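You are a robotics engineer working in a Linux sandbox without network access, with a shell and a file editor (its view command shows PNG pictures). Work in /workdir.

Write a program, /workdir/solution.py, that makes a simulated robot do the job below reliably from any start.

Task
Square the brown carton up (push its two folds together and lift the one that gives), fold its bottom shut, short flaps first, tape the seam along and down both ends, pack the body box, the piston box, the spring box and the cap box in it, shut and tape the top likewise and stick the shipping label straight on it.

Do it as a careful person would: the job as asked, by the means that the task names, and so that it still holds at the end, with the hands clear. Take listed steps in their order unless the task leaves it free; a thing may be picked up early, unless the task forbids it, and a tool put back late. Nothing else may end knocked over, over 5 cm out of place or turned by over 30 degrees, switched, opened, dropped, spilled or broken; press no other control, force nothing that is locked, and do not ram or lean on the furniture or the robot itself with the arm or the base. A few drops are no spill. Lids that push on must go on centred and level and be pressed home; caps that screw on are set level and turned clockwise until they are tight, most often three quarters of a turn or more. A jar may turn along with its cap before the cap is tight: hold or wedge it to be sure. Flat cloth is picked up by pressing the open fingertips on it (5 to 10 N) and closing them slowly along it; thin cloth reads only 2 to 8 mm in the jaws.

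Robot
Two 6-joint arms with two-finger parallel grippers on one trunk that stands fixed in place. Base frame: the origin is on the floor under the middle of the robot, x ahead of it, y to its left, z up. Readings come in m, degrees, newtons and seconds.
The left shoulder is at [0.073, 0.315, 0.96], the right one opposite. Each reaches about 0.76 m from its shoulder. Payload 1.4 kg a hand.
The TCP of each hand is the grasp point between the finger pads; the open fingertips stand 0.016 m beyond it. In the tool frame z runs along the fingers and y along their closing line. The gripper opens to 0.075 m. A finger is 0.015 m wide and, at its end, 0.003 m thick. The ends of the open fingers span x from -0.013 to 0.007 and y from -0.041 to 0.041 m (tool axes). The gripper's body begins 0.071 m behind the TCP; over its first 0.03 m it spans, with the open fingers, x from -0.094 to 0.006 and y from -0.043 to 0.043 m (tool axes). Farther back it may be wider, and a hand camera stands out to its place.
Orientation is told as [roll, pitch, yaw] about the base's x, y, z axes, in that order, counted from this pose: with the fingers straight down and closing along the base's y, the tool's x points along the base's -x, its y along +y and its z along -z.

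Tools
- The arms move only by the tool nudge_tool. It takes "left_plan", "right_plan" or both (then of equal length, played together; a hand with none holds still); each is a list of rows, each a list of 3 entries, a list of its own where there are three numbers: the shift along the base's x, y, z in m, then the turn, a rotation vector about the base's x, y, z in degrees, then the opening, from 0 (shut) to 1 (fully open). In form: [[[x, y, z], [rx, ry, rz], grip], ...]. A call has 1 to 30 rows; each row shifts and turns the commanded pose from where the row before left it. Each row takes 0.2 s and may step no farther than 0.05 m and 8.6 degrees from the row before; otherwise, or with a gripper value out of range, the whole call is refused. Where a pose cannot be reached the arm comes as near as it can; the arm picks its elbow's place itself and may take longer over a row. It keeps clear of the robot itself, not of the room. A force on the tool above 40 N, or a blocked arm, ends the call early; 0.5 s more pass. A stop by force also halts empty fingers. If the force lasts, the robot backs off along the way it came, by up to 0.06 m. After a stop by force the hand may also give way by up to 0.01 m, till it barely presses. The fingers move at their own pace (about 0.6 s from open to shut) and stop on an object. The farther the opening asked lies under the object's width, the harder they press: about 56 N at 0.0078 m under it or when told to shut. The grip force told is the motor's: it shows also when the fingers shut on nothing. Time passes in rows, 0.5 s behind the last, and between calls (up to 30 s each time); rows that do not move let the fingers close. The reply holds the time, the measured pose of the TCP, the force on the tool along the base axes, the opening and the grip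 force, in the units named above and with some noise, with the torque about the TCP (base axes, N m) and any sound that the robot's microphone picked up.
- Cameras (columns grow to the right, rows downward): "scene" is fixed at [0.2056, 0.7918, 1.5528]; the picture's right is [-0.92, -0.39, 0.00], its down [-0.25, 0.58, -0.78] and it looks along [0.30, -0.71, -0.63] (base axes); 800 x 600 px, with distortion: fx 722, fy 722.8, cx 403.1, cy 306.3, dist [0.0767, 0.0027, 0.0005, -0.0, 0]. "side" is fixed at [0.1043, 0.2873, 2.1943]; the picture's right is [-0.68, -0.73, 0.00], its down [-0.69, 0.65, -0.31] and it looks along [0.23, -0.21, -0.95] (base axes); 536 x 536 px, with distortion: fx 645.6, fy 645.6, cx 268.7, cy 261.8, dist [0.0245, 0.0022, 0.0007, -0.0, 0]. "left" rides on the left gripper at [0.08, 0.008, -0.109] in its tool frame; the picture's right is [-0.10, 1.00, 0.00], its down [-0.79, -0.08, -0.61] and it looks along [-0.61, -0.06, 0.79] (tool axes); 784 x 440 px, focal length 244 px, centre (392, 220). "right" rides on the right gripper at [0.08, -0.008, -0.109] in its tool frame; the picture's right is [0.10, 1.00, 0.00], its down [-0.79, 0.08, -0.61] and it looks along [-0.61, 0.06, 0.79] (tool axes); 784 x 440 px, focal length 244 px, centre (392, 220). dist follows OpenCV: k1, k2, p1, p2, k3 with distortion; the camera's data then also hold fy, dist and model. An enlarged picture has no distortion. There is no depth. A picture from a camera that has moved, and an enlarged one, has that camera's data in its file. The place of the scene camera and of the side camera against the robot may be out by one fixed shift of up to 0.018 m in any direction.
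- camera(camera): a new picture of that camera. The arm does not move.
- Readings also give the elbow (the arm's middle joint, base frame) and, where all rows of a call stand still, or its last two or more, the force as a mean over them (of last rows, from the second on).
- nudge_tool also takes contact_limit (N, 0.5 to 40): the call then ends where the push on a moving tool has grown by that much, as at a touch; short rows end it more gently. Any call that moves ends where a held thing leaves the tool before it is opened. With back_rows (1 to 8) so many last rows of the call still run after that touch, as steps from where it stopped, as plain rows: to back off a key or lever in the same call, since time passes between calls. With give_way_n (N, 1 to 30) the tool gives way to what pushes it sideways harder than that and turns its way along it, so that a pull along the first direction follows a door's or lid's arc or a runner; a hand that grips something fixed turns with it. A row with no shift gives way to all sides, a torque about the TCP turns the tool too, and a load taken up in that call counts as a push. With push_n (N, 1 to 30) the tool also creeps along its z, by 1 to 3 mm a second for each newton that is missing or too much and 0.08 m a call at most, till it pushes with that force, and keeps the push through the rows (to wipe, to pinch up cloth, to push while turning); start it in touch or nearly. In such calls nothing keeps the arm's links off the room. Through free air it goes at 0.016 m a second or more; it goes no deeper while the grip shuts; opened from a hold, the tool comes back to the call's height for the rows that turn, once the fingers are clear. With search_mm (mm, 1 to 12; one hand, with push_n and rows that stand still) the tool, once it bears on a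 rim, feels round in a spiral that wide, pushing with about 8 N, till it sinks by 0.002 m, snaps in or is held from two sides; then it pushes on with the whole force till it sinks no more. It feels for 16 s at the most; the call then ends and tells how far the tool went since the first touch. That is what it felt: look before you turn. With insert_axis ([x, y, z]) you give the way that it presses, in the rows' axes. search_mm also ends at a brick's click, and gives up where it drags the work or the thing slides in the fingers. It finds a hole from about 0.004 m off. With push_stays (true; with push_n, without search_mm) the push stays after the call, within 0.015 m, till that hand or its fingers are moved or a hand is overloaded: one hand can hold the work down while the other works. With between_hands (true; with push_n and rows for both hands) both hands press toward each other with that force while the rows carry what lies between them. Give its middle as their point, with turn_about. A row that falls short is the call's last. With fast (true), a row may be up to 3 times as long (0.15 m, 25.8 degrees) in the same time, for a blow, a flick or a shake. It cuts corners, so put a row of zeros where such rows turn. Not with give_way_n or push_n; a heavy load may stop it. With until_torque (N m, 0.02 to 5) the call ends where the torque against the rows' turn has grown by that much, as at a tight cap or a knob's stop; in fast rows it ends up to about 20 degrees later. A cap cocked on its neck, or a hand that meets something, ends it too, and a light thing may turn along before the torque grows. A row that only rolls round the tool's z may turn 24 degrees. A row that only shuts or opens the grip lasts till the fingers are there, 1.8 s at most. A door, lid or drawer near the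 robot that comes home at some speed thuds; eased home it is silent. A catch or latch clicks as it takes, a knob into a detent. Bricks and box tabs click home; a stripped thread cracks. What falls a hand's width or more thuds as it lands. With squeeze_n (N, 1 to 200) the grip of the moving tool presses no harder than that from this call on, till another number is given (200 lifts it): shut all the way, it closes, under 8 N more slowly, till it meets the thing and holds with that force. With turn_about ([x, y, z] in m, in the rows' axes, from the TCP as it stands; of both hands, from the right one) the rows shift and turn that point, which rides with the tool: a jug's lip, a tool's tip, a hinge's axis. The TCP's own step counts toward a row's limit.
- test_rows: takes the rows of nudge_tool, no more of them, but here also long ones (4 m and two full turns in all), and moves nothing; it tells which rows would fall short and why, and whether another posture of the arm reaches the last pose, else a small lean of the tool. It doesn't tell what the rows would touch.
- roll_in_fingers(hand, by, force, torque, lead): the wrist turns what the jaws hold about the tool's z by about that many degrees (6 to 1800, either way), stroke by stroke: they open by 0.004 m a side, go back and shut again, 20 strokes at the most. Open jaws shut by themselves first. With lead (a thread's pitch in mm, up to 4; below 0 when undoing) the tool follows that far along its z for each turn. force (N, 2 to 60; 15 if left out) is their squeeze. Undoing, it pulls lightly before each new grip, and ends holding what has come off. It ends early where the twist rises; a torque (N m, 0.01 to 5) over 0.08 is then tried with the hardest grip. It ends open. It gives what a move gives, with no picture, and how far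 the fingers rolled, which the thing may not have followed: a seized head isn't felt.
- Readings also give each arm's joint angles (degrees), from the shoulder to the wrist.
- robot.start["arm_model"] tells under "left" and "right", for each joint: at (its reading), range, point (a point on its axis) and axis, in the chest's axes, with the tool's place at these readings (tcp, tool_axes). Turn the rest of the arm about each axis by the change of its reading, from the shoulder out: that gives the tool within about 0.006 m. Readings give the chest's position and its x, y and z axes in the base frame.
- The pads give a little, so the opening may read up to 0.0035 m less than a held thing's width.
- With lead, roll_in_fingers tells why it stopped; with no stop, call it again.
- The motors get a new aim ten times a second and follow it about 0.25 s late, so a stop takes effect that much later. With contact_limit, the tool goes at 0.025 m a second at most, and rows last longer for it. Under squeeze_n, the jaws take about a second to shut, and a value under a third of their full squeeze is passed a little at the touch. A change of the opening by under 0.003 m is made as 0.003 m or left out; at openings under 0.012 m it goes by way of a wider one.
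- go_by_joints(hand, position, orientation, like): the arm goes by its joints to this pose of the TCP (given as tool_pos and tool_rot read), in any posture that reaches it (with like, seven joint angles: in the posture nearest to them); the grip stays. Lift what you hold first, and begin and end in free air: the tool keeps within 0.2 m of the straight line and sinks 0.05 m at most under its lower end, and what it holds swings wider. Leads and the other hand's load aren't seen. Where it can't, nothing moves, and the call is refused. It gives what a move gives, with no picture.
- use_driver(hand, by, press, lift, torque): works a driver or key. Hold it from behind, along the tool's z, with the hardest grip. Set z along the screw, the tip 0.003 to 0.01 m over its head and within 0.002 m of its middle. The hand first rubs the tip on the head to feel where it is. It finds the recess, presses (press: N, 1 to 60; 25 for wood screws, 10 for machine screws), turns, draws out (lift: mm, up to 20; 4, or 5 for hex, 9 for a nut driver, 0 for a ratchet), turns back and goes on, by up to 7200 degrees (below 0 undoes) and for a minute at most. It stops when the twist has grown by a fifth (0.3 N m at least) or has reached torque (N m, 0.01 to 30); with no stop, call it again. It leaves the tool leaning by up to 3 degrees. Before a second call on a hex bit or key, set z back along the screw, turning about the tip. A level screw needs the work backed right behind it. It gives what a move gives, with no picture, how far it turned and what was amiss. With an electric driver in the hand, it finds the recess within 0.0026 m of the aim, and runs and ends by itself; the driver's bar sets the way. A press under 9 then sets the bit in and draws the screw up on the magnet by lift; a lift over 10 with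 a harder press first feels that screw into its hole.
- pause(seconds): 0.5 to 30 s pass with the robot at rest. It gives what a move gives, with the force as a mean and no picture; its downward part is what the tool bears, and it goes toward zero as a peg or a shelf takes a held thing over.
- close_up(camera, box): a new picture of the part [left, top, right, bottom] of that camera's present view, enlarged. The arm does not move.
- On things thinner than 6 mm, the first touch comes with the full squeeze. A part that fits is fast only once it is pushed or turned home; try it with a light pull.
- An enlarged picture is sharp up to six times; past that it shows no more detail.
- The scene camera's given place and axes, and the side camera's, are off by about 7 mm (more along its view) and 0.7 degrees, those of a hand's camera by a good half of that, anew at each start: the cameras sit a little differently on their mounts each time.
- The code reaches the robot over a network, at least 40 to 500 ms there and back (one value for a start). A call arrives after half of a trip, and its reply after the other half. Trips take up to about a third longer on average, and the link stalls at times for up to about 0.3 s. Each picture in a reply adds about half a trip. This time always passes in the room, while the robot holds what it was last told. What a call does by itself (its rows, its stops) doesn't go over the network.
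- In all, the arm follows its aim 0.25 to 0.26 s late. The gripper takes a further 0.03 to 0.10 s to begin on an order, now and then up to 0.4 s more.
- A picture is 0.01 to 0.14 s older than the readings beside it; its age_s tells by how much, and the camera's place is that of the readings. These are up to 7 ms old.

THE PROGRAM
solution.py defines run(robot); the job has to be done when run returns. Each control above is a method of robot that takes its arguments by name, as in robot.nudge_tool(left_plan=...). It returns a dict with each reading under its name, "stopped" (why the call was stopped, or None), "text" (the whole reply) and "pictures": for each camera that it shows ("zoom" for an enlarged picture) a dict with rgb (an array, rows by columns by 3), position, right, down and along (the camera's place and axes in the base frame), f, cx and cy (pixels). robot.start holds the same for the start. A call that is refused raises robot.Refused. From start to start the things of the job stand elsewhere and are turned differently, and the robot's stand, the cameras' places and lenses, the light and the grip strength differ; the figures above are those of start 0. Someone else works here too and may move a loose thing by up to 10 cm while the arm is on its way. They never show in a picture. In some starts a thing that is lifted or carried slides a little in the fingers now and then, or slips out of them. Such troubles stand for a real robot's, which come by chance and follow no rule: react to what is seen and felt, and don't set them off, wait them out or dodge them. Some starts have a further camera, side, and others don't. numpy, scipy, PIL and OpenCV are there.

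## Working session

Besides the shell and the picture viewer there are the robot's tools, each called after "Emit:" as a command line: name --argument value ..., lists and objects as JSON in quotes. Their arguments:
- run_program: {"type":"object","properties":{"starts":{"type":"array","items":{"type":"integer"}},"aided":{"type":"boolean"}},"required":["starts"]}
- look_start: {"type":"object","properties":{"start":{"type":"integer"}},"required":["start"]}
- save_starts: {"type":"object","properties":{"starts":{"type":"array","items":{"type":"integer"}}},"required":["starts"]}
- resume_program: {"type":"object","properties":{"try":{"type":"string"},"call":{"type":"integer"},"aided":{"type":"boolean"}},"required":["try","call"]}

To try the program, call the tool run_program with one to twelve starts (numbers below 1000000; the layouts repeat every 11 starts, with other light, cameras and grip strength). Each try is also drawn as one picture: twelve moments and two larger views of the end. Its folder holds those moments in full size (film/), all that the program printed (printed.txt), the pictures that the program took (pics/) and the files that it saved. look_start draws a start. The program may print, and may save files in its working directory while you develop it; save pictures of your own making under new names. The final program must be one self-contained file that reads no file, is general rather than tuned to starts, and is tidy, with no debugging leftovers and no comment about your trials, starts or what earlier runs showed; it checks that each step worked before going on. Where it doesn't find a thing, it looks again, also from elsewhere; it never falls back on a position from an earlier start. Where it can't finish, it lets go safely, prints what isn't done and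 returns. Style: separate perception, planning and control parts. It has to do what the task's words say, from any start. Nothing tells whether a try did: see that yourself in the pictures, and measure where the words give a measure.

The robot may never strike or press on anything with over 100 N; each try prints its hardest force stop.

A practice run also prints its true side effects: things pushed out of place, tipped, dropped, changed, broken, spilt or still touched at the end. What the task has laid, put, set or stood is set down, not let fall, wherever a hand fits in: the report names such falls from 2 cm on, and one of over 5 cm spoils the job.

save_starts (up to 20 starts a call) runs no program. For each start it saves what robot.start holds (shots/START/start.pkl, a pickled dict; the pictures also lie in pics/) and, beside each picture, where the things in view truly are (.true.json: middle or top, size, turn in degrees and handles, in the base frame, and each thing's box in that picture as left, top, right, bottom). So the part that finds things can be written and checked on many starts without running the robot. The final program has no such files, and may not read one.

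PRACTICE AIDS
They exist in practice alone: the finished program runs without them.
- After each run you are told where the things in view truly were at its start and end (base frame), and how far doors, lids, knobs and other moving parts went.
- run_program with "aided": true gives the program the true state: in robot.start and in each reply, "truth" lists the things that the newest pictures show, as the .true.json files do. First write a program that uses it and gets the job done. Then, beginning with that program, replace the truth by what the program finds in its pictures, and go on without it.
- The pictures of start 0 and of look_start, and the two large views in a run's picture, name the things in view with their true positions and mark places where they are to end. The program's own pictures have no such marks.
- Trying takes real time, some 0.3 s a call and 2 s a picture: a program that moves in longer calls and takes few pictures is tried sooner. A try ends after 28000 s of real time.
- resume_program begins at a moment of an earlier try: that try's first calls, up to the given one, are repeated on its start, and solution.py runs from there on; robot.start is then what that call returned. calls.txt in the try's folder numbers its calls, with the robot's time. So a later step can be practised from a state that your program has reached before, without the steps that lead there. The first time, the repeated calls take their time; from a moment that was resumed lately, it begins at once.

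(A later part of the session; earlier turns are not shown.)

```bash
cd /workdir && cat src/steps.py | tail -n +331; cat src/control.py
```

```text
        arms.push(right=NO_FORCE)
        arms.move(right=arms.pose('right').shifted(0.008 * Z - 0.012 * inward))
        self.withdraw(right=0.035 * Z - 0.02 * inward)
        world.see_carton(arms)

    # Packing

    def take_goods(self, name, grasp):
        arms, world = self.arms, self.world
        hand = world.goods[name] * grasp
        arms.travel(world.room(), left=hand.shifted(0.05 * Z), grips={'left': GOODS_WIDE / FULL_OPENING})
        arms.move(left=hand, step=0.015)
        arms.settle('left', within=0.002)
        arms.move(grips={'left': 0}, hold=5, squeeze_n=40)
        if not 0.04 < arms.width('left') < 0.054 and not DRY:
            raise Failed('the %s is not in the hand' % name)
        del world.goods[name]
        arms.held['left'], arms.load['left'] = placed(grasp.inv(), GOODS_SPHERES), (grasp.inv().p, GOODS_WEIGHT)
        arms.move(left=hand.shifted(0.055 * Z), step=0.015)

    def leave_goods(self, hand, sink, opening):
        """From this pose, lower the held box on to what is under it and let go."""
        arms = self.arms
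        arms.settle('left', within=0.002)
        arms.held['left'] = arms.load['left'] = None
        arms.move(left=hand.shifted(-sink * Z), step=0.005)
        arms.move(grips={'left': opening / FULL_OPENING}, hold=2, squeeze_n=200)

    def pack(self, name, quarter):
        arms, world = self.arms, self.world
        plan, _ = Packing.plan(world, name, quarter)
        facing, mark = plan_goods_grasp(world, name, plan.hold)
        if mark < 0.2:
            place, grasp = plan_goods_turn(world, name, plan.hold)
            self.take_goods(name, grasp)
            arms.move(left=[(place * grasp).shifted(lift * Z) for lift in (0.055, 0.008)], step=0.02)
            self.leave_goods(arms.goal['left'][0], 0.009, GOODS_WIDE)
            arms.move(left=(place * grasp).shifted(0.05 * Z))
            world.goods[name] = place
            world.see_goods(arms)
            facing, mark = plan_goods_grasp(world, name, plan.hold)
        self.take_goods(name, goods_grasp(facing, *plan.hold))
        way = [plan.box(share) * plan.grasp for share in np.linspace(0, 1, 7)]
        arms.travel(world.room(), left=way[0].shifted(0.01 * Z))
        arms.move(left=way[:2], step=0.015)
        arms.settle('left', within=0.002)
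        arms.move(left=way[2:], step=0.012)
        zoom(arms, 'side', world.carton * BODY_MIDDLE + 0.07 * Z, 0.17, 'z%03d' % _N[0])  #DEV
        self.leave_goods(way[-1], plan.HOVER + 0.002, GOODS_NARROW)
        world.goods[name] = plan.rest
        arms.move(left=way[:0:-1], step=0.02)
        log('      want', plan.rest.p)  #DEV
        world.see_goods(arms)
        world.see_carton(arms)

    def pack_all(self):
        self.arms.travel(self.world.room(), right=REST['right'])
        names = sorted(GOODS, key=lambda name: np.linalg.norm(self.world.goods[name].p - arm_base('left')))
        for name, quarter in zip(names, itertools.product((1, -1), repeat=2)):
            self.pack(name, quarter)
        self.world.goods = {}

    # Taping

    def roll(self, plan, *stations, step=0.006, **keys):
        """Lead the roller through stations (place, height, force in the rim's axes). Gives its miss at the last one."""
        way = [(plan.hand(place, height), plan.rim.R @ force) for place, height, force in stations]
        if not self.arms.move(right=way, step=step, **keys):
            raise Failed('the tape gun was stopped')
        place = plan.rim.inv() * self.arms.tip('right')
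        miss = place - plan.shift - (stations[-1][0], 0, stations[-1][1])
        plan.shift[1] = np.clip(plan.shift[1] - 0.6 * place[1], -0.01, 0.01)
        log('        roller', 1000 * place, 'shift', 1000 * plan.shift)  #DEV
        if np.linalg.norm(miss) > 0.02 and not DRY:
            raise Failed('the roller has left its way')
        return miss

    def tape_far_end(self, plan):
        """Roll the tape up the far end and on to the top. The roller takes the corner lightly, or it would jump."""
        arms, wall, top, foot = self.arms, -plan.END, plan.TOP, -plan.DROP
        arms.travel(self.world.room(), right=plan.hand(wall - 0.025, foot + 0.03))
        arms.move(right=plan.hand(wall - 0.012, foot), step=0.015)
        arms.settle('right', within=0.002)
        hold, force = arms.goal['left']
        self.roll(plan, (wall, foot, 2 * X))
        arms.heard('rip')
        for press in (4.5, 6.0):
            plan.shift[0] += self.roll(plan, (wall, foot, press * X), (wall, -0.015, press * X), left=(hold, force - 2 * plan.rim.R[:, 0]))[0]
            if arms.heard('rip') or DRY:
                break
            self.roll(plan, (wall, foot, X))
        else:
            raise Failed('the tape does not take')
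        self.roll(plan, (wall, -0.015, 1.5 * X), left=(hold, force))
        self.roll(plan, (wall - 0.002, -0.003, NO_FORCE), (wall, top + 0.003, NO_FORCE), (wall + 0.01, top + 0.008, NO_FORCE), (wall + 0.022, top + 0.006, NO_FORCE))
        arms.settle('right', within=0.002)
        if self.roll(plan, (wall + 0.024, top, -2.5 * Z))[0] < -0.008:
            raise Failed('the roller is not on the top')
        plan.shift[2] += self.roll(plan, (wall + 0.027, top, -5 * Z), (-0.05, top, -6.5 * Z))[2]

    def tape_near_end(self, plan):
        """Take the roller round the near corner, roll the tape down that end and tip the blade into it."""
        arms, wall, top, foot = self.arms, plan.END, plan.TOP, -plan.DROP
        hold, force = arms.goal['left']
        plan.shift[2] += self.roll(plan, (wall - 0.024, top, -Z))[2]
        self.roll(plan, (wall - 0.01, top + 0.004, -0.5 * Z), (wall + 0.004, top, NO_FORCE), (wall + 0.009, -0.004, NO_FORCE), (wall + 0.009, -0.022, NO_FORCE))
        arms.settle('right', within=0.002)
        plan.shift[0] += self.roll(plan, (wall, -0.022, -2 * X))[0]
        self.roll(plan, (wall, -0.023, -4.5 * X), (wall, -0.04, -4.5 * X), left=(hold, force + 2 * plan.rim.R[:, 0]))
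        self.roll(plan, (wall, foot, -4.5 * X))
        self.watch()  #DEV
        arms.heard('snap')
        for tilt in (46, 40, 34, 28):
            arms.move(right=(plan.hand(wall + 0.0004 * (46 - tilt), foot, tilt), -4.5 * plan.rim.R[:, 0]), turn=3)
            log('        tilt', tilt, 1000 * (plan.rim.inv() * arms.tip('right')))  #DEV
            if arms.heard('snap') or DRY:
                break
        else:
            raise Failed('the tape is not cut')
        arms.push(left=force, right=NO_FORCE)
        arms.move(right=[plan.hand(wall + 0.03, foot, tilt), plan.hand(wall + 0.035, top + 0.025, tilt)], step=0.015)

    def tape_seam(self):
        arms, world = self.arms, self.world
        self.take_gun(self.taping_grasp)
        plan, _ = Taping.plan(world, self.gun_in_hand.inv(), self.seam_hold)
        arms.point['right'] = self.gun_in_hand * ROLLER
        self.tape_far_end(plan)
        arms.push(left=-2 * Z)
        lifted = arms.pose('left').shifted(0.03 * Z)
        arms.move(left=[lifted, plan.steady.shifted(0.03 * Z), plan.steady.shifted(0.004 * Z), (plan.steady, -14 * Z)], grips={'left': 0}, step=0.02)
        for place, press in ((0.0, 6.5), (0.05, 6.0), (plan.END - 0.024, 5.0)):
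            self.roll(plan, (place, plan.TOP, -press * Z))
        self.tape_near_end(plan)
        arms.point['right'] = FINGERTIP
        arms.push(left=-1 * Z)
        arms.move(left=arms.pose('left').shifted(0.05 * Z))
        self.put_gun(self.stand)
        self.watch()  #DEV

    # The label

    def take_label(self, plan):
        arms, gap = self.arms, plan.GAP
        arms.travel(self.world.room(), REST['left'], plan.taking(-0.025, 0.02, gap), {'left': 0, 'right': gap / FULL_OPENING})
        arms.move(right=[plan.taking(-0.02, -0.005, gap), plan.taking(0, -0.007, gap)], step=0.008)
        arms.settle('right')
        tab = [plan.TAB * (Y - rot(X, -slope) @ Y)[1:] for slope in (0.4 * plan.pitches[0], 0.8 * plan.pitches[0], plan.pitches[0])]
        arms.move(right=[plan.taking(*place, gap) for place in tab[:2]], step=0.004)
        self.look_label()  #DEV
        arms.move(right=plan.taking(*tab[2]), grips={'right': 0}, step=0.005, hold=3)
        self.look_label()  #DEV
        arms.move(right=[plan.taking(0.015, 0.07), plan.taking(0.02, 0.11)], step=0.008)
        arms.held['right'] = np.array([(x, 0, z, 0.02) for x in (-0.02, 0.02) for z in (0.04, 0.07, 0.1)])

    def lay_label(self, plan):
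        arms, hanging = self.arms, plan.pitches[1] + 14
        arms.travel(self.world.room(), right=plan.laying(hanging, 0.04))
        arms.move(right=plan.laying(hanging, 0.012), step=0.01)
        arms.settle('right')
        self.look_label()  #DEV
        arms.held['right'] = None
        arms.move(right=[plan.laying(slope) for slope in np.linspace(hanging, 0, 6)], step=0.004)
        self.look_label()  #DEV
        arms.travel(self.world.room(), left=plan.rub(-0.03, plan.PIN + 0.015, 0.03))
        arms.move(left=[plan.rub(0, plan.PIN, 0.012), plan.rub(0, plan.PIN, 0.003), (plan.rub(0, plan.PIN), -6 * Z)], step=0.008, hold=3)
        self.look_label()  #DEV
        freed = plan.laying(0, 0, 0.014)
        arms.move(right=freed, grips={'right': 0.014 / FULL_OPENING}, hold=3)
        arms.move(right=freed.shifted(plan.goal.R @ vec(0, -0.035, -0.004)), step=0.003)
        self.look_label()  #DEV
        arms.move(right=arms.goal['right'][0].shifted(plan.goal.R @ vec(0.03, -0.01, 0.015)))
        arms.travel(self.world.room(), right=REST['right'])
        self.look_label()  #DEV

    def press_label(self, plan):
        """Press the label on spot by spot; rubbing would drag the carton along."""
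        arms = self.arms
        arms.push(left=NO_FORCE)
        arms.move(left=arms.pose('left').shifted(0.01 * Z))
        for side in (1, -1):
            spots = [(0.02 * side, side * y) for y in np.linspace(0.0475, -0.0475, 6)]
            for spot in spots:
                arms.move(left=[plan.rub(*spot, 0.008), plan.rub(*spot), (plan.rub(*spot), -5 * Z), (plan.rub(*spot), -5 * Z), plan.rub(*spot, 0.008)], step=0.012)
        self.withdraw(left=0.04 * Z)
        self.look_label()  #DEV

    def stick_label(self):
        plan = Labelling.plan(self.world, rim_of(self.world.carton)[0].shifted(CARD * Z))
        log('   label goal', plan.goal.p, heading(plan.goal.R[:, 0]))  #DEV
        self.take_label(plan)
        self.lay_label(plan)
        self.press_label(plan)

    # The whole job

    def shut_end(self, end):
        self.fold_short_flaps()
        self.mark('short%d' % end)  #DEV
        self.bring(*Taping.place(self.world, self.taping_grasp, end))
        self.mark('turned%d' % end)  #DEV
        self.fold_long_flaps()
        self.mark('long%d' % end)  #DEV
        self.tape_seam()

    def stand_up(self):
        self.bring(*work_place(self.world, -1))

    def turn_over(self):
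        self.tip_over()
        self.mark('over')  #DEV
        self.bring(*work_place(self.world, 1))

    def steps(self):
        return [('gun', self.turn_gun_round), ('blank', self.place_blank), ('square', self.square_up), ('up', self.stand_up),
                ('bottom', lambda: self.shut_end(-1)), ('placed', self.turn_over), ('packed', self.pack_all), ('top', lambda: self.shut_end(1)),
                ('label', self.stick_label), ('home', self.put_gun_back), ('rest', lambda: self.arms.travel(self.world.room(), **REST))]

    def mark(self, name):  #DEV
        CP[0](name)  #DEV

    def look_label(self):  #DEV
        self.arms.picture('side'); t = T['shipping label']; log('   label', t.get('centre'), t.get('yaw'), t.get('tilt'), t.get('foot_top_z'))  #DEV
        zoom(self.arms, 'scene', np.array(t['centre']), 0.1, 'z%03d' % _N[0])  #DEV

    def watch(self, name=None):  #DEV
        arms = self.arms; self.world.see_carton(arms); t = T.get('red tape gun', {'centre': Z}); g = arms.pose('right') * self.gun_in_hand  #DEV
        log('      gun true-FK', np.subtract(t['centre'], g.p), 'roller in rim', rim_of(self.world.carton)[0].inv() * (g * ROLLER), [k for k in T if 'tape' in k])  #DEV
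        zoom(arms, 'scene', self.world.carton * BODY_MIDDLE + 0.07 * Z, 0.17, 'z%03d' % _N[0])  #DEV



# ---------------------------------------------------------------------------
# Control
# ---------------------------------------------------------------------------

JOINT_DRAG = np.array([0.22, 0.9, 0.45, 0.45, 0.58, 0.42])
NO_FORCE = np.zeros(3)
MAX_GIVE, HIDDEN_GIVE = 0.105, 0.0007


class Failed(Exception):
    """A step of the job did not work."""


class Arms:
    """Moves the two soft arms, aiming off so that they stand where wanted and push as wanted."""

    def __init__(self, robot):
        self.robot = robot
        self.reading = robot.start
        self.offset = {hand: np.zeros(9) for hand in SIDE}
        self.order = {hand: self._told(hand) for hand in SIDE}
        self.goal = {hand: (self.pose(hand), NO_FORCE) for hand in SIDE}
        self.drag = {hand: np.zeros(6) for hand in SIDE}
        self.trim = {hand: np.zeros(6) for hand in SIDE}
        self.grip = {hand: min(1.0, self.width(hand) / FULL_OPENING) for hand in SIDE}
        self.point = {hand: FINGERTIP for hand in SIDE}
        self.load = {hand: None for hand in SIDE}
        self.held = {hand: None for hand in SIDE}
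        self.astray = set()
        self.sounds = ''

    def _told(self, hand):
        return Pose(self.reading[hand + '_tool_pos'], from_rpy(self.reading[hand + '_tool_rot']))

    def joints(self, hand):
        return true_joints(hand, self._told(hand), self.offset[hand])

    def pose(self, hand):
        return forward(hand, self.joints(hand))

    def tip(self, hand):
        return self.pose(hand) * self.point[hand]

    def touch(self, hand):
        """Where the tip of a pushing hand is: the links give a little, which the readings do not show."""
        return self.tip(hand) - HIDDEN_GIVE * self.goal[hand][1]

    def width(self, hand):
        return self.reading[hand + '_width']

    def force(self, hand):
        return np.array(self.reading[hand + '_force'], float)

    def heard(self, sound):
        """Whether there was this sound since the last time of asking."""
        sounds, self.sounds = self.sounds, ''
        return sound in sounds

    def shape(self, hand):
        return hand_spheres(self.width(hand), self.held[hand])

    def spheres(self, hand):
        return arm_spheres(hand, self.joints(hand), self.shape(hand))

    def _aimed(self, hand, q, step, force):
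        """The order under which the arm, arriving by this step, stands at q and pushes with this force."""
        self.drag[hand] = np.clip(self.drag[hand] + step / 0.15, -1, 1)
        slope = jacobian(hand, q, self.point[hand])[:3]
        torque = slope.T @ force
        torque *= MAX_GIVE / max(MAX_GIVE, np.linalg.norm(slope @ (torque / JOINT_STIFFNESS)))
        if self.load[hand] is not None:
            middle, weight = self.load[hand]
            torque = torque + jacobian(hand, q, middle)[2] * weight
        return told_pose(hand, q + np.degrees(torque / JOINT_STIFFNESS) + JOINT_DRAG * self.drag[hand] + self.trim[hand], self.offset[hand])

    def _play(self, ways, grips, hold, **options):
        """Run lists of (joint angles, force), one for each moving hand. Tells whether they ran to the end."""
        orders = {hand: [] for hand in ways}
        for hand, way in ways.items():
            last = inverse(hand, self.goal[hand][0])[0]
            for q, force in way:
                orders[hand].append(self._aimed(hand, q, q - last, force))
                last = q
            self.goal[hand] = (forward(hand, last), way[-1][1])
            self.grip[hand] = grips.get(hand, self.grip[hand])
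        plans = {hand: [] for hand in ways}
        for k in range(len(next(iter(orders.values())))):
            gaps = [self.order[hand].gap(orders[hand][k]) for hand in ways]
            n = max(1, *(math.ceil(max(distance / 0.049, angle / 8.4)) for distance, angle in gaps))
            for hand in ways:
                a, b = self.order[hand], orders[hand][k]
                row = [((b.p - a.p) / n).tolist(), (rotvec(b.R @ a.R.T) / n).tolist(), float(self.grip[hand])]
                plans[hand] += [row] * n
                self.order[hand] = b
        for hand in ways:
            plans[hand] += [[[0.0] * 3, [0.0] * 3, float(self.grip[hand])]] * hold
        for k in range(0, len(next(iter(plans.values()))), 30):
            self.reading = self.robot.nudge_tool(**{hand + '_plan': plans[hand][k:k + 30] for hand in ways}, **options)
            self.sounds += ''.join(line for line in self.reading['text'].splitlines() if line.startswith('heard'))
            short = 'out of reach' in self.reading['text']
            if self.reading['stopped'] or short:
                for hand in ways:
                    self.order[hand], self.goal[hand] = self._told(hand), (self.pose(hand), NO_FORCE)
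                self.astray |= set(ways) if short else set()
                trace(self, ways)  #DEV
                return False
        trace(self, ways)  #DEV
        return True

    def move(self, left=None, right=None, grips=None, step=0.03, turn=6.0, hold=1, **options):
        """Go in straight lines through poses, or (pose, force) pairs; two hands keep in step."""
        grips = grips or {}
        keys = {hand: [key if isinstance(key, tuple) else (key, NO_FORCE) for key in (way if isinstance(way, list) else [way])]
                for hand, way in (('left', left), ('right', right)) if way is not None}
        count = max([len(way) for way in keys.values()] + [1])
        for hand in grips:
            keys.setdefault(hand, [self.goal[hand]])
        keys = {hand: [self.goal[hand]] + way + way[-1:] * (count - len(way)) for hand, way in keys.items()}
        ways = {hand: [] for hand in keys}
        for k in range(count):
            legs = {hand: way[k:k + 2] for hand, way in keys.items()}
            n = max(1, *(math.ceil(max(*(np.array(a.gap(b)) / (step, turn)), np.linalg.norm(g - f) / 2.5) - 1e-6)
                         for (a, f), (b, g) in legs.values()))
            for hand, ((a, f), (b, g)) in legs.items():
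                ways[hand] += [(inverse(hand, a.toward(b, s))[0], f + s * (g - f)) for s in np.arange(1, n + 1) / n]
        return self._play(ways, grips, hold, **options)

    def steer(self, keys, extra, spare):
        """Go to each hand's (pose, expected force), pushing with `extra` besides, and correct that by the miss, up to `spare`."""
        if not self.move(**{hand: (pose, force + extra.get(hand, NO_FORCE)) for hand, (pose, force) in keys.items()}, hold=0):
            raise Failed('an arm was stopped')
        for hand, (pose, _) in keys.items():
            slope = jacobian(hand, self.joints(hand), self.point[hand])[:3]
            give = slope / JOINT_STIFFNESS @ slope.T + 0.001 * np.eye(3)
            force = extra.get(hand, NO_FORCE) + 0.7 * np.linalg.solve(give, pose * self.point[hand] - self.tip(hand))
            extra[hand] = force * spare / max(spare, np.linalg.norm(force))

    def push(self, hold=1, **forces):
        """Push with these forces from where the hands stand."""
        return self.move(**{hand: (self.pose(hand), force) for hand, force in forces.items()}, hold=hold)

    def feel_down(self, *hands, reach=0.024, drift=NO_FORCE):
        """Lower hands in small steps till each meets something. Gives the heights at which they stand then."""
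        free, going = {hand: self.force(hand)[2] for hand in hands}, list(hands)
        for _ in range(round(reach / 0.002)):
            self.move(**{hand: self.goal[hand][0].shifted(0.002 * (drift - Z)) for hand in going}, step=0.001, hold=0)
            going = [hand for hand in going if self.force(hand)[2] < max(free[hand], 0) + 4 and self.pose(hand).p[2] < self.goal[hand][0].p[2] + 0.007]
            if DRY: going = [hand for hand in going if self.tip(hand)[2] > TABLE_Z + 0.001]  #DEV
            if not going:
                return [self.tip(hand)[2] for hand in hands]
        raise Failed('a hand met nothing')

    def settle(self, *hands, within=0.0015):
        """Correct the aim of hands in free air till they stand where they were sent."""
        for _ in range(3):
            errors = {hand: inverse(hand, self.goal[hand][0])[0] - self.joints(hand) for hand in hands
                      if np.linalg.norm(self.goal[hand][0] * self.point[hand] - self.tip(hand)) > within}
            if not errors:
                return
            for hand, error in errors.items():
                onward = error * self.drag[hand] > 0.05
                self.trim[hand] = np.clip(self.trim[hand] + np.where(onward, error, 0), -1.5, 1.5)
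                self.drag[hand] = np.where(np.abs(error) > 0.1, np.sign(error), self.drag[hand])
            self.move(**{hand: self.goal[hand] for hand in errors}, hold=0)

    def set_grip(self, hold=3, **grips):
        return self.move(grips=grips, hold=hold)

    def wait(self, seconds):
        self.reading = self.robot.pause(seconds=seconds)

    def travel(self, room, left=None, right=None, grips=None):
        """Go through free air to these poses, round the room's blocks and each other."""
        grips = grips or {}
        goals = {hand: pose for hand, pose in (('left', left), ('right', right)) if pose is not None}
        for hand in self.astray & set(goals):
            told = self._told(hand)
            self.reading = self.robot.go_by_joints(hand=hand, position=told.p.tolist(), orientation=to_rpy(told.R).tolist())
            self.order[hand] = told
            self.astray.discard(hand)
        for hand in goals:
            self.trim[hand] = np.zeros(6)
        shapes = {hand: hand_spheres(max(self.width(hand), FULL_OPENING * grips.get(hand, 0)), self.held[hand]) for hand in SIDE}
        options = []
        for turns in itertools.permutations(goals):
            spheres, ways, gap = {hand: self.spheres(hand) for hand in SIDE}, {}, 1.0
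            for hand in turns:
                ways[hand], least = route(hand, self.pose(hand), goals[hand], room, shapes[hand], spheres[OTHER[hand]])
                spheres[hand], gap = arm_spheres(hand, ways[hand][-1], shapes[hand]), min(gap, least)
            options.append((gap, ways))
            if gap > 0.012:
                break
        gap, ways = max(options, key=lambda option: option[0])
        if gap < 0.012: log('   !! route gap', round(gap, 3), list(ways))  #DEV
        if gap < -0.01:
            raise Failed('there is no free way for the arms')
        count = max(len(way) for way in ways.values())
        together = {hand: way + way[-1:] * (count - len(way)) for hand, way in ways.items()}
        legs = [{hand: way} for hand, way in ways.items()]
        if len(ways) == 2 and all(clearance(arm_spheres('left', a, shapes['left']), arm_spheres('right', b, shapes['right'])) > 0.05
                                  for a, b in zip(together['left'], together['right'])):
            legs = [together]
        shutting = {hand: grip for hand, grip in grips.items() if grip < self.grip[hand]}
        opening = {hand: grip for hand, grip in grips.items() if hand not in shutting}
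        for leg in legs:
            if not self._play({hand: [(q, NO_FORCE) for q in way] for hand, way in leg.items()}, opening, 1):
                raise Failed('an arm was stopped on its way')
        if shutting:
            self.move(grips=shutting, hold=2)

    def picture(self, camera, box=None):
        reply = self.robot.camera(camera=camera) if box is None else self.robot.close_up(camera=camera, box=[int(v) for v in box])
        seen(self, reply)  #DEV
        return reply['pictures'][camera if box is None else 'zoom']
```

```bash
cd /workdir && cat src/dev.py exp/m1.py exp/j1.py exp/s1.py tools/mk.sh tools/lib.py tools/dry.py; cat tmp/a.py tmp/b.py tmp/h.py; grep -n "^def \|^[A-Z_, ]* = " src/plan.py
```

```text
# ---- development helpers ----
from PIL import Image
import pickle, time, sys, os
np.set_printoptions(precision=3, suppress=True, linewidth=170)
_LOG = open('log.txt', 'w')
T = {}
_N = [0]
def log(*a):
    print(*[round(x, 3) if isinstance(x, float) else x for x in a], file=_LOG, flush=True)
def truth(r):
    T.update({t['name'].replace('brown carton ', ''): t for t in r.get('truth') or []})
class Counted:
    def __init__(self, robot, n=0):
        self._r = robot; self.start = robot.start; self.Refused = robot.Refused; _N[0] = n; truth(robot.start)
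    def __getattr__(self, name):
        def call(**kw):
            r = getattr(self._r, name)(**kw); _N[0] += 1; truth(r); return r
        return call
def angles():
    t = T
    if 'brown carton' in t:
        log('      ', ' '.join('%s=%.0f' % (''.join(w[0] for w in n.replace('back', 'k').split()[:2]), t[n]['now']) for n in sorted(t, key=lambda n: n.split()[1:2]) if 'now' in t[n] and (abs(t[n]['now']) > 1.5) and n not in ('back wall', 'right wall')), '|', *[t['brown carton'][k] for k in ('centre', 'yaw', 'tilt')])
QUIET = [False]; WORLD = []
def trace(arms, ways):
    r = arms.reading
    f = lambda v, k=1: ' '.join('%.0f' % (k * x) for x in v)
    out = []
    for h, way in ways.items():
        P, W = arms.pose(h), forward(h, way[-1][0])
        out.append('%s %s e %s/%s F %s w%.0f' % (h[0].upper(), f(P.p, 1000), f(P.p - W.p, 1000), f(rotvec(P.R @ W.R.T)), f(r[h + '_force']), 1000 * r[h + '_width']))
        m = min(inverse(h, forward(h, q))[1] for q, _ in way)
        if m < 2: log('   !! margin', _N[0], h, round(m, 1), way[-1][0].round())
    if not QUIET[0]: log(_N[0], sys._getframe(3).f_code.co_name[:8], 't%.0f' % r['clock'], ' | '.join(out))
    extra = [l[:150] for l in r['text'].split('\n') if l and not l.startswith(('left_', 'right_', 'chest', 'clock', 'left joints', 'right joints', 'stops so far'))]
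    if extra or r['stopped']:
        log('   !! STOP' if r['stopped'] else '   !', _N[0], (r['stopped'] or '')[:110], extra)
    n = len(next(iter(ways.values())))
    c = min(clearance(*[arm_spheres(h, ways[h][i][0] if h in ways else arms.joints(h), arms.shape(h)) for h in SIDE]) for i in range(n))
    if WORLD and sys._getframe(3).f_code.co_name not in ('steer', 'bend', 'push', 'lift_fold', 'pinch', 'carry_by_flap', 'fold_long_flaps', 'fold_short_flaps'):
        room = WORLD[0].room()
        for h, way in ways.items():
            g = min(room.gap(arm_spheres(h, q, arms.shape(h))[7:FINGERS.start]) for q, _ in way[-1:] + way[::3])
            if g < 0: log('   !! body', _N[0], sys._getframe(3).f_code.co_name, h, round(g, 3))
    if c < 0.02: log('   !! arms', _N[0], round(c, 3))
def seen(arms, reply):
    pass
_CAMS = {}
def project(pic, pts):
    d = np.atleast_2d(pts) - pic['position']; z = d @ pic['along']
    return np.c_[pic['cx'] + pic['f'] * (d @ pic['right']) / z, pic['cy'] + pic['f'] * (d @ pic['down']) / z]
def keep(arms, pic, name):
    Image.fromarray(pic['rgb']).save(name + '.png')
    pickle.dump({'pic': {k: v for k, v in pic.items() if k != 'rgb'}, 'state': {k: v for k, v in arms.reading.items() if k not in ('pictures', 'truth')}, 'truth': dict(T)}, open(name + '.pkl', 'wb'))
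def shot(arms, cam, name):
    pic = arms.picture(cam); keep(arms, pic, name); return pic
def zoom(arms, cam, point, radius, name):
    if cam not in _CAMS:
        _CAMS[cam] = (arms.robot.start.get('pictures') or {}).get(cam) or arms.picture(cam)
    pic = _CAMS[cam]
    u, v = project(pic, point)[0]
    s = radius * pic['f'] / np.linalg.norm(point - pic['position'])
    H, W = pic['rgb'].shape[:2]
    sx, sy = min(s * W / H, W / 2), min(s, H / 2)
    u, v = np.clip(u, sx, W - sx), np.clip(v, sy, H - sy)
    keep(arms, arms.picture(cam, [u - sx, v - sy, u + sx, v + sy]), name)
def _pack(v):
    if isinstance(v, Pose): return ('Pose', v.p, v.R)
    if isinstance(v, dict): return {k: _pack(x) for k, x in v.items()}
    if isinstance(v, (tuple, list)): return type(v)(_pack(x) for x in v)
    if type(v).__module__ not in ('builtins', 'numpy') and hasattr(v, '__dict__'): return ('Obj', type(v).__name__, _pack(vars(v)))
    return v
def _unpack(v):
    if isinstance(v, tuple) and len(v) == 3 and isinstance(v[0], str) and v[0] == 'Pose': return Pose(v[1], v[2])
    if isinstance(v, tuple) and len(v) == 3 and isinstance(v[0], str) and v[0] == 'Obj':
        o = object.__new__(globals()[v[1]]); vars(o).update(_unpack(v[2])); return o
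    if isinstance(v, dict): return {k: _unpack(x) for k, x in v.items()}
    if isinstance(v, (tuple, list)): return type(v)(_unpack(x) for x in v)
    return v
def checkpoint(name, arms, state):
    log('== checkpoint', name, 'call', _N[0])
    pickle.dump(_pack({'n': _N[0], 'arms': {k: v for k, v in vars(arms).items() if k not in ('robot', 'reading')}, 'state': state, 'T': dict(T)}), open('cp_%s.pkl' % name, 'wb'))
def restore(run, name, arms):
    S = _unpack(pickle.load(open(('/workdir/runs/%s/cp_%s.pkl' if 'start' in run else '/workdir/tmp/%s/cp_%s.pkl') % (run, name), 'rb')))
    vars(arms).update(S['arms']); _N[0] = S['n']
    if os.getcwd().endswith('dry'):
        arms.robot._r.P = dict(arms.order); arms.reading = arms.robot._r.reply()
    for k, v in S['T'].items(): T.setdefault(k, v)
    return S['state']
CP = []
def begin(robot, resume=None):
    robot = Counted(robot); arms = Arms(robot)
    if resume:
        S = restore(*resume, arms); P = S['packer']; P.arms = arms
    else:
        n = which(robot); world = World(n); P = Packer(arms, world)
        if n % 11 in World.OFFSETS: arms.offset = dict(zip(SIDE, map(np.array, World.OFFSETS[n % 11])))
    WORLD.append(P.world)
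    def cp(name):
        del P.arms; checkpoint(name, arms, {'packer': P}); P.arms = arms
    CP[:] = [cp]
    return P, arms, P.world, cp
def peek(P, hand, target, eye, name, radius=0.09):
    arms = P.arms
    arms.travel(P.world.room(), **{hand: plan_look(P.world.room(), hand, target, eye, arms.shape(hand))})
    _CAMS[hand] = arms.picture(hand); zoom(arms, hand, target, radius, name)
def peek_tape(P):
    rim = rim_of(P.world.carton)[0]
    peek(P, 'left', rim * vec(0.11, 0, -0.02), rim * vec(0.22, -0.10, 0.08), 'near')
    peek(P, 'left', rim * vec(-0.11, 0, -0.02), rim * vec(-0.19, -0.14, 0.08), 'far')
def job(robot, resume=None, first=0, last=None):
    go(begin(robot, resume)[0], first, last)
def go(P, first=0, last=None):
    names = [name for name, _ in P.steps()]
    try:
        for name, step in P.steps()[names.index(first) if first else 0:names.index(last) + 1 if last else None]:
            t = time.process_time(); step(); CP[0](name); log('   cpu', time.process_time() - t)
    except (Failed, AssertionError) as e:
        log('!! FAILED', e)
def run(robot):
    job(robot)
def run(robot):
    P, arms, world, cp = begin(robot)
    arms.offset = {h: np.zeros(6) for h in SIDE}; k = [0]
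    def snap(*cams):
        for cam in cams:
            r = arms.robot.camera(camera=cam); pic = r['pictures'][cam]
            if not k[0]: log(list(r), list(pic))
            if 'left_tool_pos' in r:
                log('   creep', *[(1000 * np.subtract(r[h + '_tool_pos'], arms.reading[h + '_tool_pos'])).round(1) for h in SIDE]); arms.reading = r
            keep(arms, pic, 'v%02d_%s' % (k[0], cam)); k[0] += 1
    fixed = [c for c in ('scene', 'side') if c in robot.start['pictures']]
    try:
        arms.travel(world.room(), **REST); snap(*fixed, 'left', 'right')
        for hand in SIDE:
            for i, pose in enumerate(plan_survey(world, hand, arms.joints(hand), 14)):
                arms.travel(world.room(), **{hand: pose}); snap(hand)
            arms.travel(world.room(), **{hand: REST[hand]})
    except Failed as e:
        log('!! FAILED', e)
#!/bin/bash
# mk.sh files : build an experiment into solution.py
cd /workdir; cat src/geom.py src/space.py src/model.py src/vision.py src/plan.py src/control.py src/steps.py src/dev.py src/keys.py src/world_dev.py exp/m1.py "$@" > solution.py; python3 -m py_compile solution.py
import pickle, json, glob, sys, os, time
def log(*a): print(*[round(x, 3) if isinstance(x, float) else x for x in a])
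DRY = False
exec(''.join(open('/workdir/src/%s.py' % n).read() for n in ('geom', 'space', 'model', 'vision', 'sight', 'plan')))
np.set_printoptions(precision=3, suppress=True, linewidth=170)
def loadshot(f):
    d = pickle.load(open(f[:-4] + '.pkl', 'rb')); d['pic']['rgb'] = cv2.imread(f)[:, :, ::-1]; return d
def truths(n):
    T = {}
    for k in [k for k in range(20) if k % 11 == n % 11]:
        for f in glob.glob(f'/workdir/shots/{k}/pics/*.true.json'):
            for t in json.load(open(f))['things']: T[t['name'].replace('brown carton ', '')] = t
    return T
NAMES = {'carton': 'brown carton', 'gun': 'red tape gun', 'label': 'shipping label', 'tray': 'grey goods tray', **{k: k for k in GOODS}}
class Fake:
    """Arms that replay saved shots."""
    def __init__(self, folder, n):
        self.files = sorted(glob.glob(folder + '/v*.png')); self.offset = {h: np.zeros(9) for h in SIDE}
        self.robot = self; self.start = pickle.load(open(f'/workdir/shots/{n}/start.pkl', 'rb')); self.reading = self.start
        self.T = loadshot(self.files[-1])['truth']
    def joints(self, h): return true_joints(h, Pose(self.reading[h + '_tool_pos'], from_rpy(self.reading[h + '_tool_rot'])), self.offset[h])
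    def pose(self, h): return forward(h, self.joints(h))
    def spheres(self, h): return arm_spheres(h, self.joints(h), hand_spheres(self.reading[h + '_width']))
    def picture(self, name): return self.d['pic']
    def view(self, world, k):
        self.d = loadshot(self.files[k]); self.reading = self.d['state']
        return world.cameras.take(self, self.files[k].split('_')[-1][:-4])
    def true(self, name): t = self.T[NAMES[name]]; return Pose(t['centre'], rot(Z, t['yaw']))
def perr(a, b, period=360):
    return '%5.1f %5.1f %5.1f' % (*(1000 * (a.p - b.p)[:2]), wrap(heading(a.R[:, 0]) - heading(b.R[:, 0]), period))
def drawm(m, frames, im=None, k=2):
    im = cv2.resize(np.ascontiguousarray(m.view.rgb), None, fx=k, fy=k, interpolation=cv2.INTER_CUBIC) if im is None else im
    e = m.misses(frames)
    for p, t, x in zip(m.view.project(m.points(*frames)), m.targets, e):
        a, b = (tuple(int(v) for v in (u + 0.5) * k) for u in (p, t))
        cv2.line(im, a, b, (0, 255, 0) if abs(x) < 2 else (255, 0, 255), 1); cv2.circle(im, a, 1, (0, 255, 0) if abs(x) < 2 else (255, 0, 255), -1)
    return im
def draw(view, parts, im=None, col=(255, 0, 255)):
    im = view.rgb.copy() if im is None else im
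    for box, c in parts:
        if c:
            P = box.frame * rims(box, view.pose.p, 0.004)[0]
            for u, v in view.project(P[(P - view.pose.p) @ view.pose.R[:, 2] > 0.03]):
                if 0 <= u < im.shape[1] - 1 and 0 <= v < im.shape[0] - 1: im[int(v + .5), int(u + .5)] = col
    return im
def sheet(ims, cols, w, out='/workdir/tmp/m.png'):
    h = max(int(i.shape[0] * w / i.shape[1]) for i in ims)
    ims = [cv2.resize(np.ascontiguousarray(i), (w, int(i.shape[0] * w / i.shape[1])), interpolation=cv2.INTER_AREA) for i in ims]
    ims = [np.pad(i, ((0, h - i.shape[0]), (0, 0), (0, 0))) for i in ims]; ims += [ims[0] * 0] * (-len(ims) % cols)
    cv2.imwrite(out, np.vstack([np.hstack(ims[i:i + cols]) for i in range(0, len(ims), cols)])[:, :, ::-1])
"""dry.py start : run solution.py against a kinematic stand-in (static truth, start pictures)"""
import sys, os, pickle, json, glob, runpy
sys.path.insert(0,'/workdir/src')
from geom import *
n=int(sys.argv[1]); st=pickle.load(open(f'/workdir/shots/{n}/start.pkl','rb'))
truth={}
for f in glob.glob(f'/workdir/shots/{n}/pics/*.true.json'):
    for t in json.load(open(f))['things']: truth[t['name']]=t
class R:
    class Refused(Exception): pass
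    def __init__(s):
        s.start=dict(st,truth=list(truth.values())); s.P={h:Pose(st[h+'_tool_pos'],from_rpy(st[h+'_tool_rot'])) for h in SIDE}; s.t=0; s.w={h:0.075 for h in SIDE}; s.n=0
    def reply(s,pics={}):
        r=dict(s.start,stopped=None,text='clock',clock=s.t,pictures=pics); s.n+=1
        for h in SIDE: r[h+'_tool_pos']=s.P[h].p; r[h+'_tool_rot']=to_rpy(s.P[h].R); r[h+'_width']=s.w[h]
        return r
    def nudge_tool(s,**kw):
        for h in SIDE:
            rows=kw.get(h+'_plan') or []
            assert len(rows)<=30
            for p,w,g in rows:
                assert np.linalg.norm(p)<=0.05 and np.linalg.norm(w)<=8.6 and 0<=g<=1,(p,w,g)
                s.P[h]=Pose(s.P[h].p+p,from_rotvec(w)@s.P[h].R); s.w[h]=max(0.075*g,0.02 if h=="right" and s.P[h].p[2]<0.8 and s.w[h]<0.06 and s.w[h]>0.015 else 0)
        s.t+=0.5+0.2*max(len(kw.get(h+'_plan') or []) for h in SIDE)
        return s.reply()
    def go_by_joints(s,hand,position,orientation,**kw):
        s.P[hand]=Pose(position,from_rpy(orientation)); s.t+=3; return s.reply()
    def camera(s,camera): return s.reply({camera:st['pictures'][camera]})
    def close_up(s,camera,box): return s.reply({'zoom':st['pictures'][camera]})
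    def pause(s,seconds): s.t+=seconds; return s.reply()
D='/workdir/tmp/'+(sys.argv[2] if len(sys.argv)>2 else '')+'dry'; os.makedirs(D,exist_ok=True); os.chdir(D)
r=R(); runpy.run_path(sys.argv[3] if len(sys.argv)>3 else '/workdir/solution.py')['run'](r)
print('start',n,'calls',r.n,'t',round(r.t)); os.system('grep -h "!!" log.txt | grep -v "!! body"  | cut -c1-110 | head -12')
exec(open('/workdir/tools/lib.py').read())
for n in map(int, sys.argv[1:]):
    A = Fake(f'runs/067_start{n}', n); W = World(A); t0=time.time()
    views = [A.view(W, k) for k in range(4)]
    out=[]
    for name in ['carton','gun','label','piston box','spring box','tray','body box','cap box']:
        base = Pose((0,0,TABLE_Z+HEIGHTS[name])) * (Pose((-WIDTH/2,0,0)) if name=='carton' else Pose())
        near, radius = ((0.5,0),0.8) if name in ('carton','gun','label','piston box') else (W.goods['piston box'].p,0.22)
        place, mark = search(views, W.looks(name, base), [b for b,_ in ROBOT_LOOKS], near, radius)
        pose = place*base
        if name=='carton' and abs(wrap(heading(pose.R[:,0])+60))>90: pose = place*Pose(R=rot(Z,180))*base
        W.note(name, pose); out.append('%s %.2f [%s]'%(name[:4],mark,perr(pose,A.true(name),360 if name in ('carton','gun','label') else 180)))
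        if name=='carton': out.append('al %.2f [%s]'%(W.cameras.align(A,W,views,ROUGH+FINE[1:2]),perr(W.carton,A.true(name))))
    print(n,' '.join(out).replace('  ',' '),round(time.time()-t0))
exec(open('/workdir/tools/lib.py').read())
for n in map(int, sys.argv[1:]):
    A = Fake(f'runs/067_start{n}', n); W = World(A); t0=time.time()
    views = [A.view(W, k) for k in range(32)]
    for name in NAMES: W.note(name, slid(A.true(name), 0.008, -0.005, 1))
    q=W.cameras.align(A,W,views,ROUGH+FINE)
    things=W.things(); use=['carton','tray']+list(GOODS)
    a=np.array([things[k].p for k in use]); b=np.array([A.true(k).p for k in use]); b[:,2]=a[:,2]
    u,_,v=np.linalg.svd((b-b.mean(0))[:,:2].T@(a-a.mean(0))[:,:2]); R=np.eye(3); R[:2,:2]=u@v; G=Pose(b.mean(0)-R@a.mean(0),R)
    print(n,'%.2f'%q,'G[%s]'%perr(G*Pose((.45,0,0)),Pose((.45,0,0))),' '.join('%s[%s]'%(k[:4],perr(G*p,A.true(k))) for k,p in things.items() if k in ('carton','gun','label','tray','cap box')).replace('  ',' '),round(time.time()-t0))
    pickle.dump(([((G*v.pose).p,(G*v.pose).R) for v in views],{k:((G*p).p,(G*p).R) for k,p in W.things().items()},A.offset,W.cameras.error),open(f'tmp/cal{n}.pkl','wb'))
exec(open('/workdir/tools/lib.py').read())
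ims=[]
for n in (0,2,4,7,9,10):
    A = Fake(f'runs/067_start{n}', n); W = World(A); P,things,_,_=pickle.load(open(f'tmp/cal{n}.pkl','rb'))
    views=[A.view(W,k) for k in range(32)]
    for v,p in zip(views,P): v.pose=Pose(*p)
    for k in NAMES: W.note(k,Pose(*things[k]))
    B=[b for b,_ in W.others('carton')]
    m=bench_map(views,'white',TABLE_Z,B); c=bench_map(views,'brown',TABLE_Z,B)
    ims.append(np.uint8(255*np.dstack([m+.5,m+.5+0.5*(c+.5),m+.5]).clip(0,1))[::-1,::-1])
    out=[]
    for y in (-0.3,0,0.3):
        prof=m[:,abs(BENCH_Y-y)<0.1].mean(1); rise=np.convolve(prof,[1,1,1,0,-1,-1,-1],'same'); out.append((BENCH_X[5:70][rise[5:70].argmax()],rise[5:70].max()/3))
    C=W.carton; s=[]
    for x in (0.045,0.105):
        pts=C*np.array([(x+dx,sy*y,0.011) for dx in (-0.012,0,0.012) for sy in (1,-1) for y in np.linspace(.06,.115,6)]); d=[]
        for v in views:
            l=v.lookup(v.tint[...,2].copy(),v.project(pts)[None])[0].reshape(3,-1); ok=v.shows(pts,B).reshape(3,-1).all(0); d+=list(((l[0]+l[2])/2-l[1])[ok])
        s.append(np.mean(d))
    print(n,np.round(out,3).tolist(),'tray-',W.tray.p[0]-0.163,'slit',np.round(s,2))
sheet(ims,3,600)
7:NATURAL = [(-15, 80), (-55, 55), (-110, 110)]
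10:def natural(hand, point, lean, swing, roll):
15:REST = {hand: Pose((0.3, 0.36 * side, 1.03), aim(-15 * side, 30)) for hand, side in SIDE.items()}
18:def touching(point, axes, tip=FINGERTIP):
23:def pressing(point, axes, way, opening=0.0):
30:def pad_of(axes, way):
35:def outline(boxes, spacing=0.03):
44:def placed(pose, spheres):
48:BLANK_MIDDLE = vec(WIDTH / 2, 0, 0.004)
49:BLANK_RIM = outline([Box(Pose(BLANK_MIDDLE), ((LENGTH + WIDTH) / 2, DEPTH / 2 + FLAP, 0))], 0.025)
50:OUTER_TIP = FINGERTIP - (0, FULL_OPENING / 2, 0)
53:def flat_pose(x, y, yaw):
61:    BOUNDS = [(-0.01, 0.025), (25, 29), (-6, 6), (-0.034, -0.022), (-10, 40), (-10, 45), (0, 42), (-30, 25)]
62:    LEDGE = -DEPTH / 2 - FLAP
96:def gun_spheres():
103:GUN_SPHERES = gun_spheres()
104:GUN_GRIP = 0.7
107:def gun_grasp(facing, lean, along):
113:def lying_gun(x, y, yaw, height=0.0):
117:GUN_GRASPS = {-1: [(10, 45), (-0.085, -0.062)], 1: [(-3, 16), (-0.072, -0.056)]}
120:def gun_ease(world, gun, grasp):
131:def plan_gun_stand(world):
145:def plan_gun_turn(world, taping_grasp):
163:OVERBENT = outline([box for name, box in carton_boxes(Pose(), 148, {}).items() if 'left' in name])
166:FLAP_GRIP = 0.55
167:FLAP_HAND = hand_spheres(FLAP_GRIP * FULL_OPENING)
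170:def flap_grasp(flap, end, facing, along, slant, depth):
175:def plan_blank(world):
198:    BOUNDS = [(-180, 180), (-0.1, 0.1), (-0.06, 0.06)] + 2 * NATURAL
199:    TOP = 0.010
233:BODY_MIDDLE = vec(0, 0, (CARD + WIDTH) / 2)
236:def standing_pose(x, y, seam, end):
242:def rim_of(carton):
248:BULK = np.array([(*BODY_MIDDLE + (x * LENGTH / 2, y * (DEPTH / 2 + FLAP), z * WIDTH / 2), CARD)
252:def resting_marks(world, clutter, carton):
259:def flap_face(rim, outward, fold, radius, along):
268:def upper_flap(carton, outward):
275:def rooms_with(world, states):
282:def body_box(world):
291:    BOUNDS = [(-0.1, 0.1), (-0.14, 0.12), (0.0, 0.13), (-40, 40)]
292:    CLEAR = 0.03
316:    GRASP = [(-0.045, 0.045), (-60, 60), (0.018, 0.034)]
368:    BOUNDS = [(-0.05, 0.05), (-0.05, 0.05), (0.0, 1e-4), (-10, 10)]
369:    CLEAR = 0.001
376:    PIVOT, REACH = vec(-0.08, 0, 0.024), WIDTH / 2 + CARD / 2
377:    STRUT = vec(LENGTH / 2 + CARD, 0, -DEPTH / 2 - FLAP) - PIVOT
378:    CREST = math.degrees(math.atan2(STRUT[0], -STRUT[2]))
379:    SHAPES = {hand: OPEN_HAND for hand in SIDE}
380:    BOUNDS = 2 * [(35, 60), (-25, 25), (-50, 20), (-20, 60)] + [(-0.06, 0.1), (-0.06, 0.1), (-35, 10)]
381:    HANDY = 0.57, 0.0, -42
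427:def work_place(world, end):
433:GOODS_WIDE, GOODS_NARROW = 0.068, 0.055
434:GOODS_SPHERES = np.array([(x, y, 0, GOODS_HALF[2]) for x in (-0.007, 0.007) for y in (-0.027, 0, 0.027)])
437:def goods_grasp(facing, along, lean):
442:def goods_ease(room, box, grasp):
449:def room_without(world, name):
457:    SHAPE, HOVER = hand_spheres(GOODS_NARROW), 0.01
458:    BOUNDS = [(-0.028, -0.005), (8, 25), (0.05, 0.055), (0.031, 0.038), (-14, 14), (-6, 6), (-6, 6), (-0.04, 0.04), (-0.04, 0.04)] + 3 * [(-20, 20)]
492:def plan_goods_grasp(world, name, hold):
498:def plan_goods_turn(world, name, hold):
519:SEAM_OPENING = 0.028
520:SEAM_HAND = hand_spheres(SEAM_OPENING)
572:    AXIS, MOMENT, RADII = X, 0.28, ((0, 90), (0.06, 0.06))
573:    OPENINGS = {'left': 0.06, 'right': 0.06}
574:    SHAPES = {hand: hand_spheres(opening) for hand, opening in OPENINGS.items()}
575:    BOUNDS = 2 * [(45, 68), (5, 58), (-20, 20), (-20, 20)]
596:    AXIS, MOMENT, RADII, BRACE, HOOK = Y, 0.36, ((55, 80), (0.06, 0.054)), 0.032, 0.054
597:    OPENINGS = {'left': 0.0, 'right': FULL_OPENING}
598:    SHAPES = {hand: hand_spheres(opening) for hand, opening in OPENINGS.items()}
599:    BOUNDS = NATURAL + [(5, 50), (17, 24), (-10, 10), (-0.035, 0.0), (0.055, 0.082), (10, 42)]
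638:    END, TOP, DROP = LENGTH / 2 + CARD + 0.008, 0.009, 0.055
639:    BOUNDS = [(0, 14), (0, 40), (54, 70), (-0.05, 0.06)] + NATURAL
690:    GAP, BITE, TAB, ASIDE, PIN = 0.026, 0.013, 0.038, 0.031, 0.042
691:    BOUNDS = [(35, 56), (30, 50), (-25, 25)] + NATURAL
692:    SHAPES = {'right': hand_spheres(GAP)}
734:CAMERA_AXES = np.array([[0, 1, 0], [-0.79, 0, -0.61], [-0.61, 0, 0.79]]).T
735:CAMERA = {hand: Pose((0.08, 0.008 * side, -0.109), rot(Z, 5.7 * side) @ axes_zx(CAMERA_AXES[:, 2], Y)) for hand, side in SIDE.items()}
738:def plan_look(room, hand, target, eye, shape=OPEN_HAND):
753:def plan_survey(world, hand, start, count=10):
```

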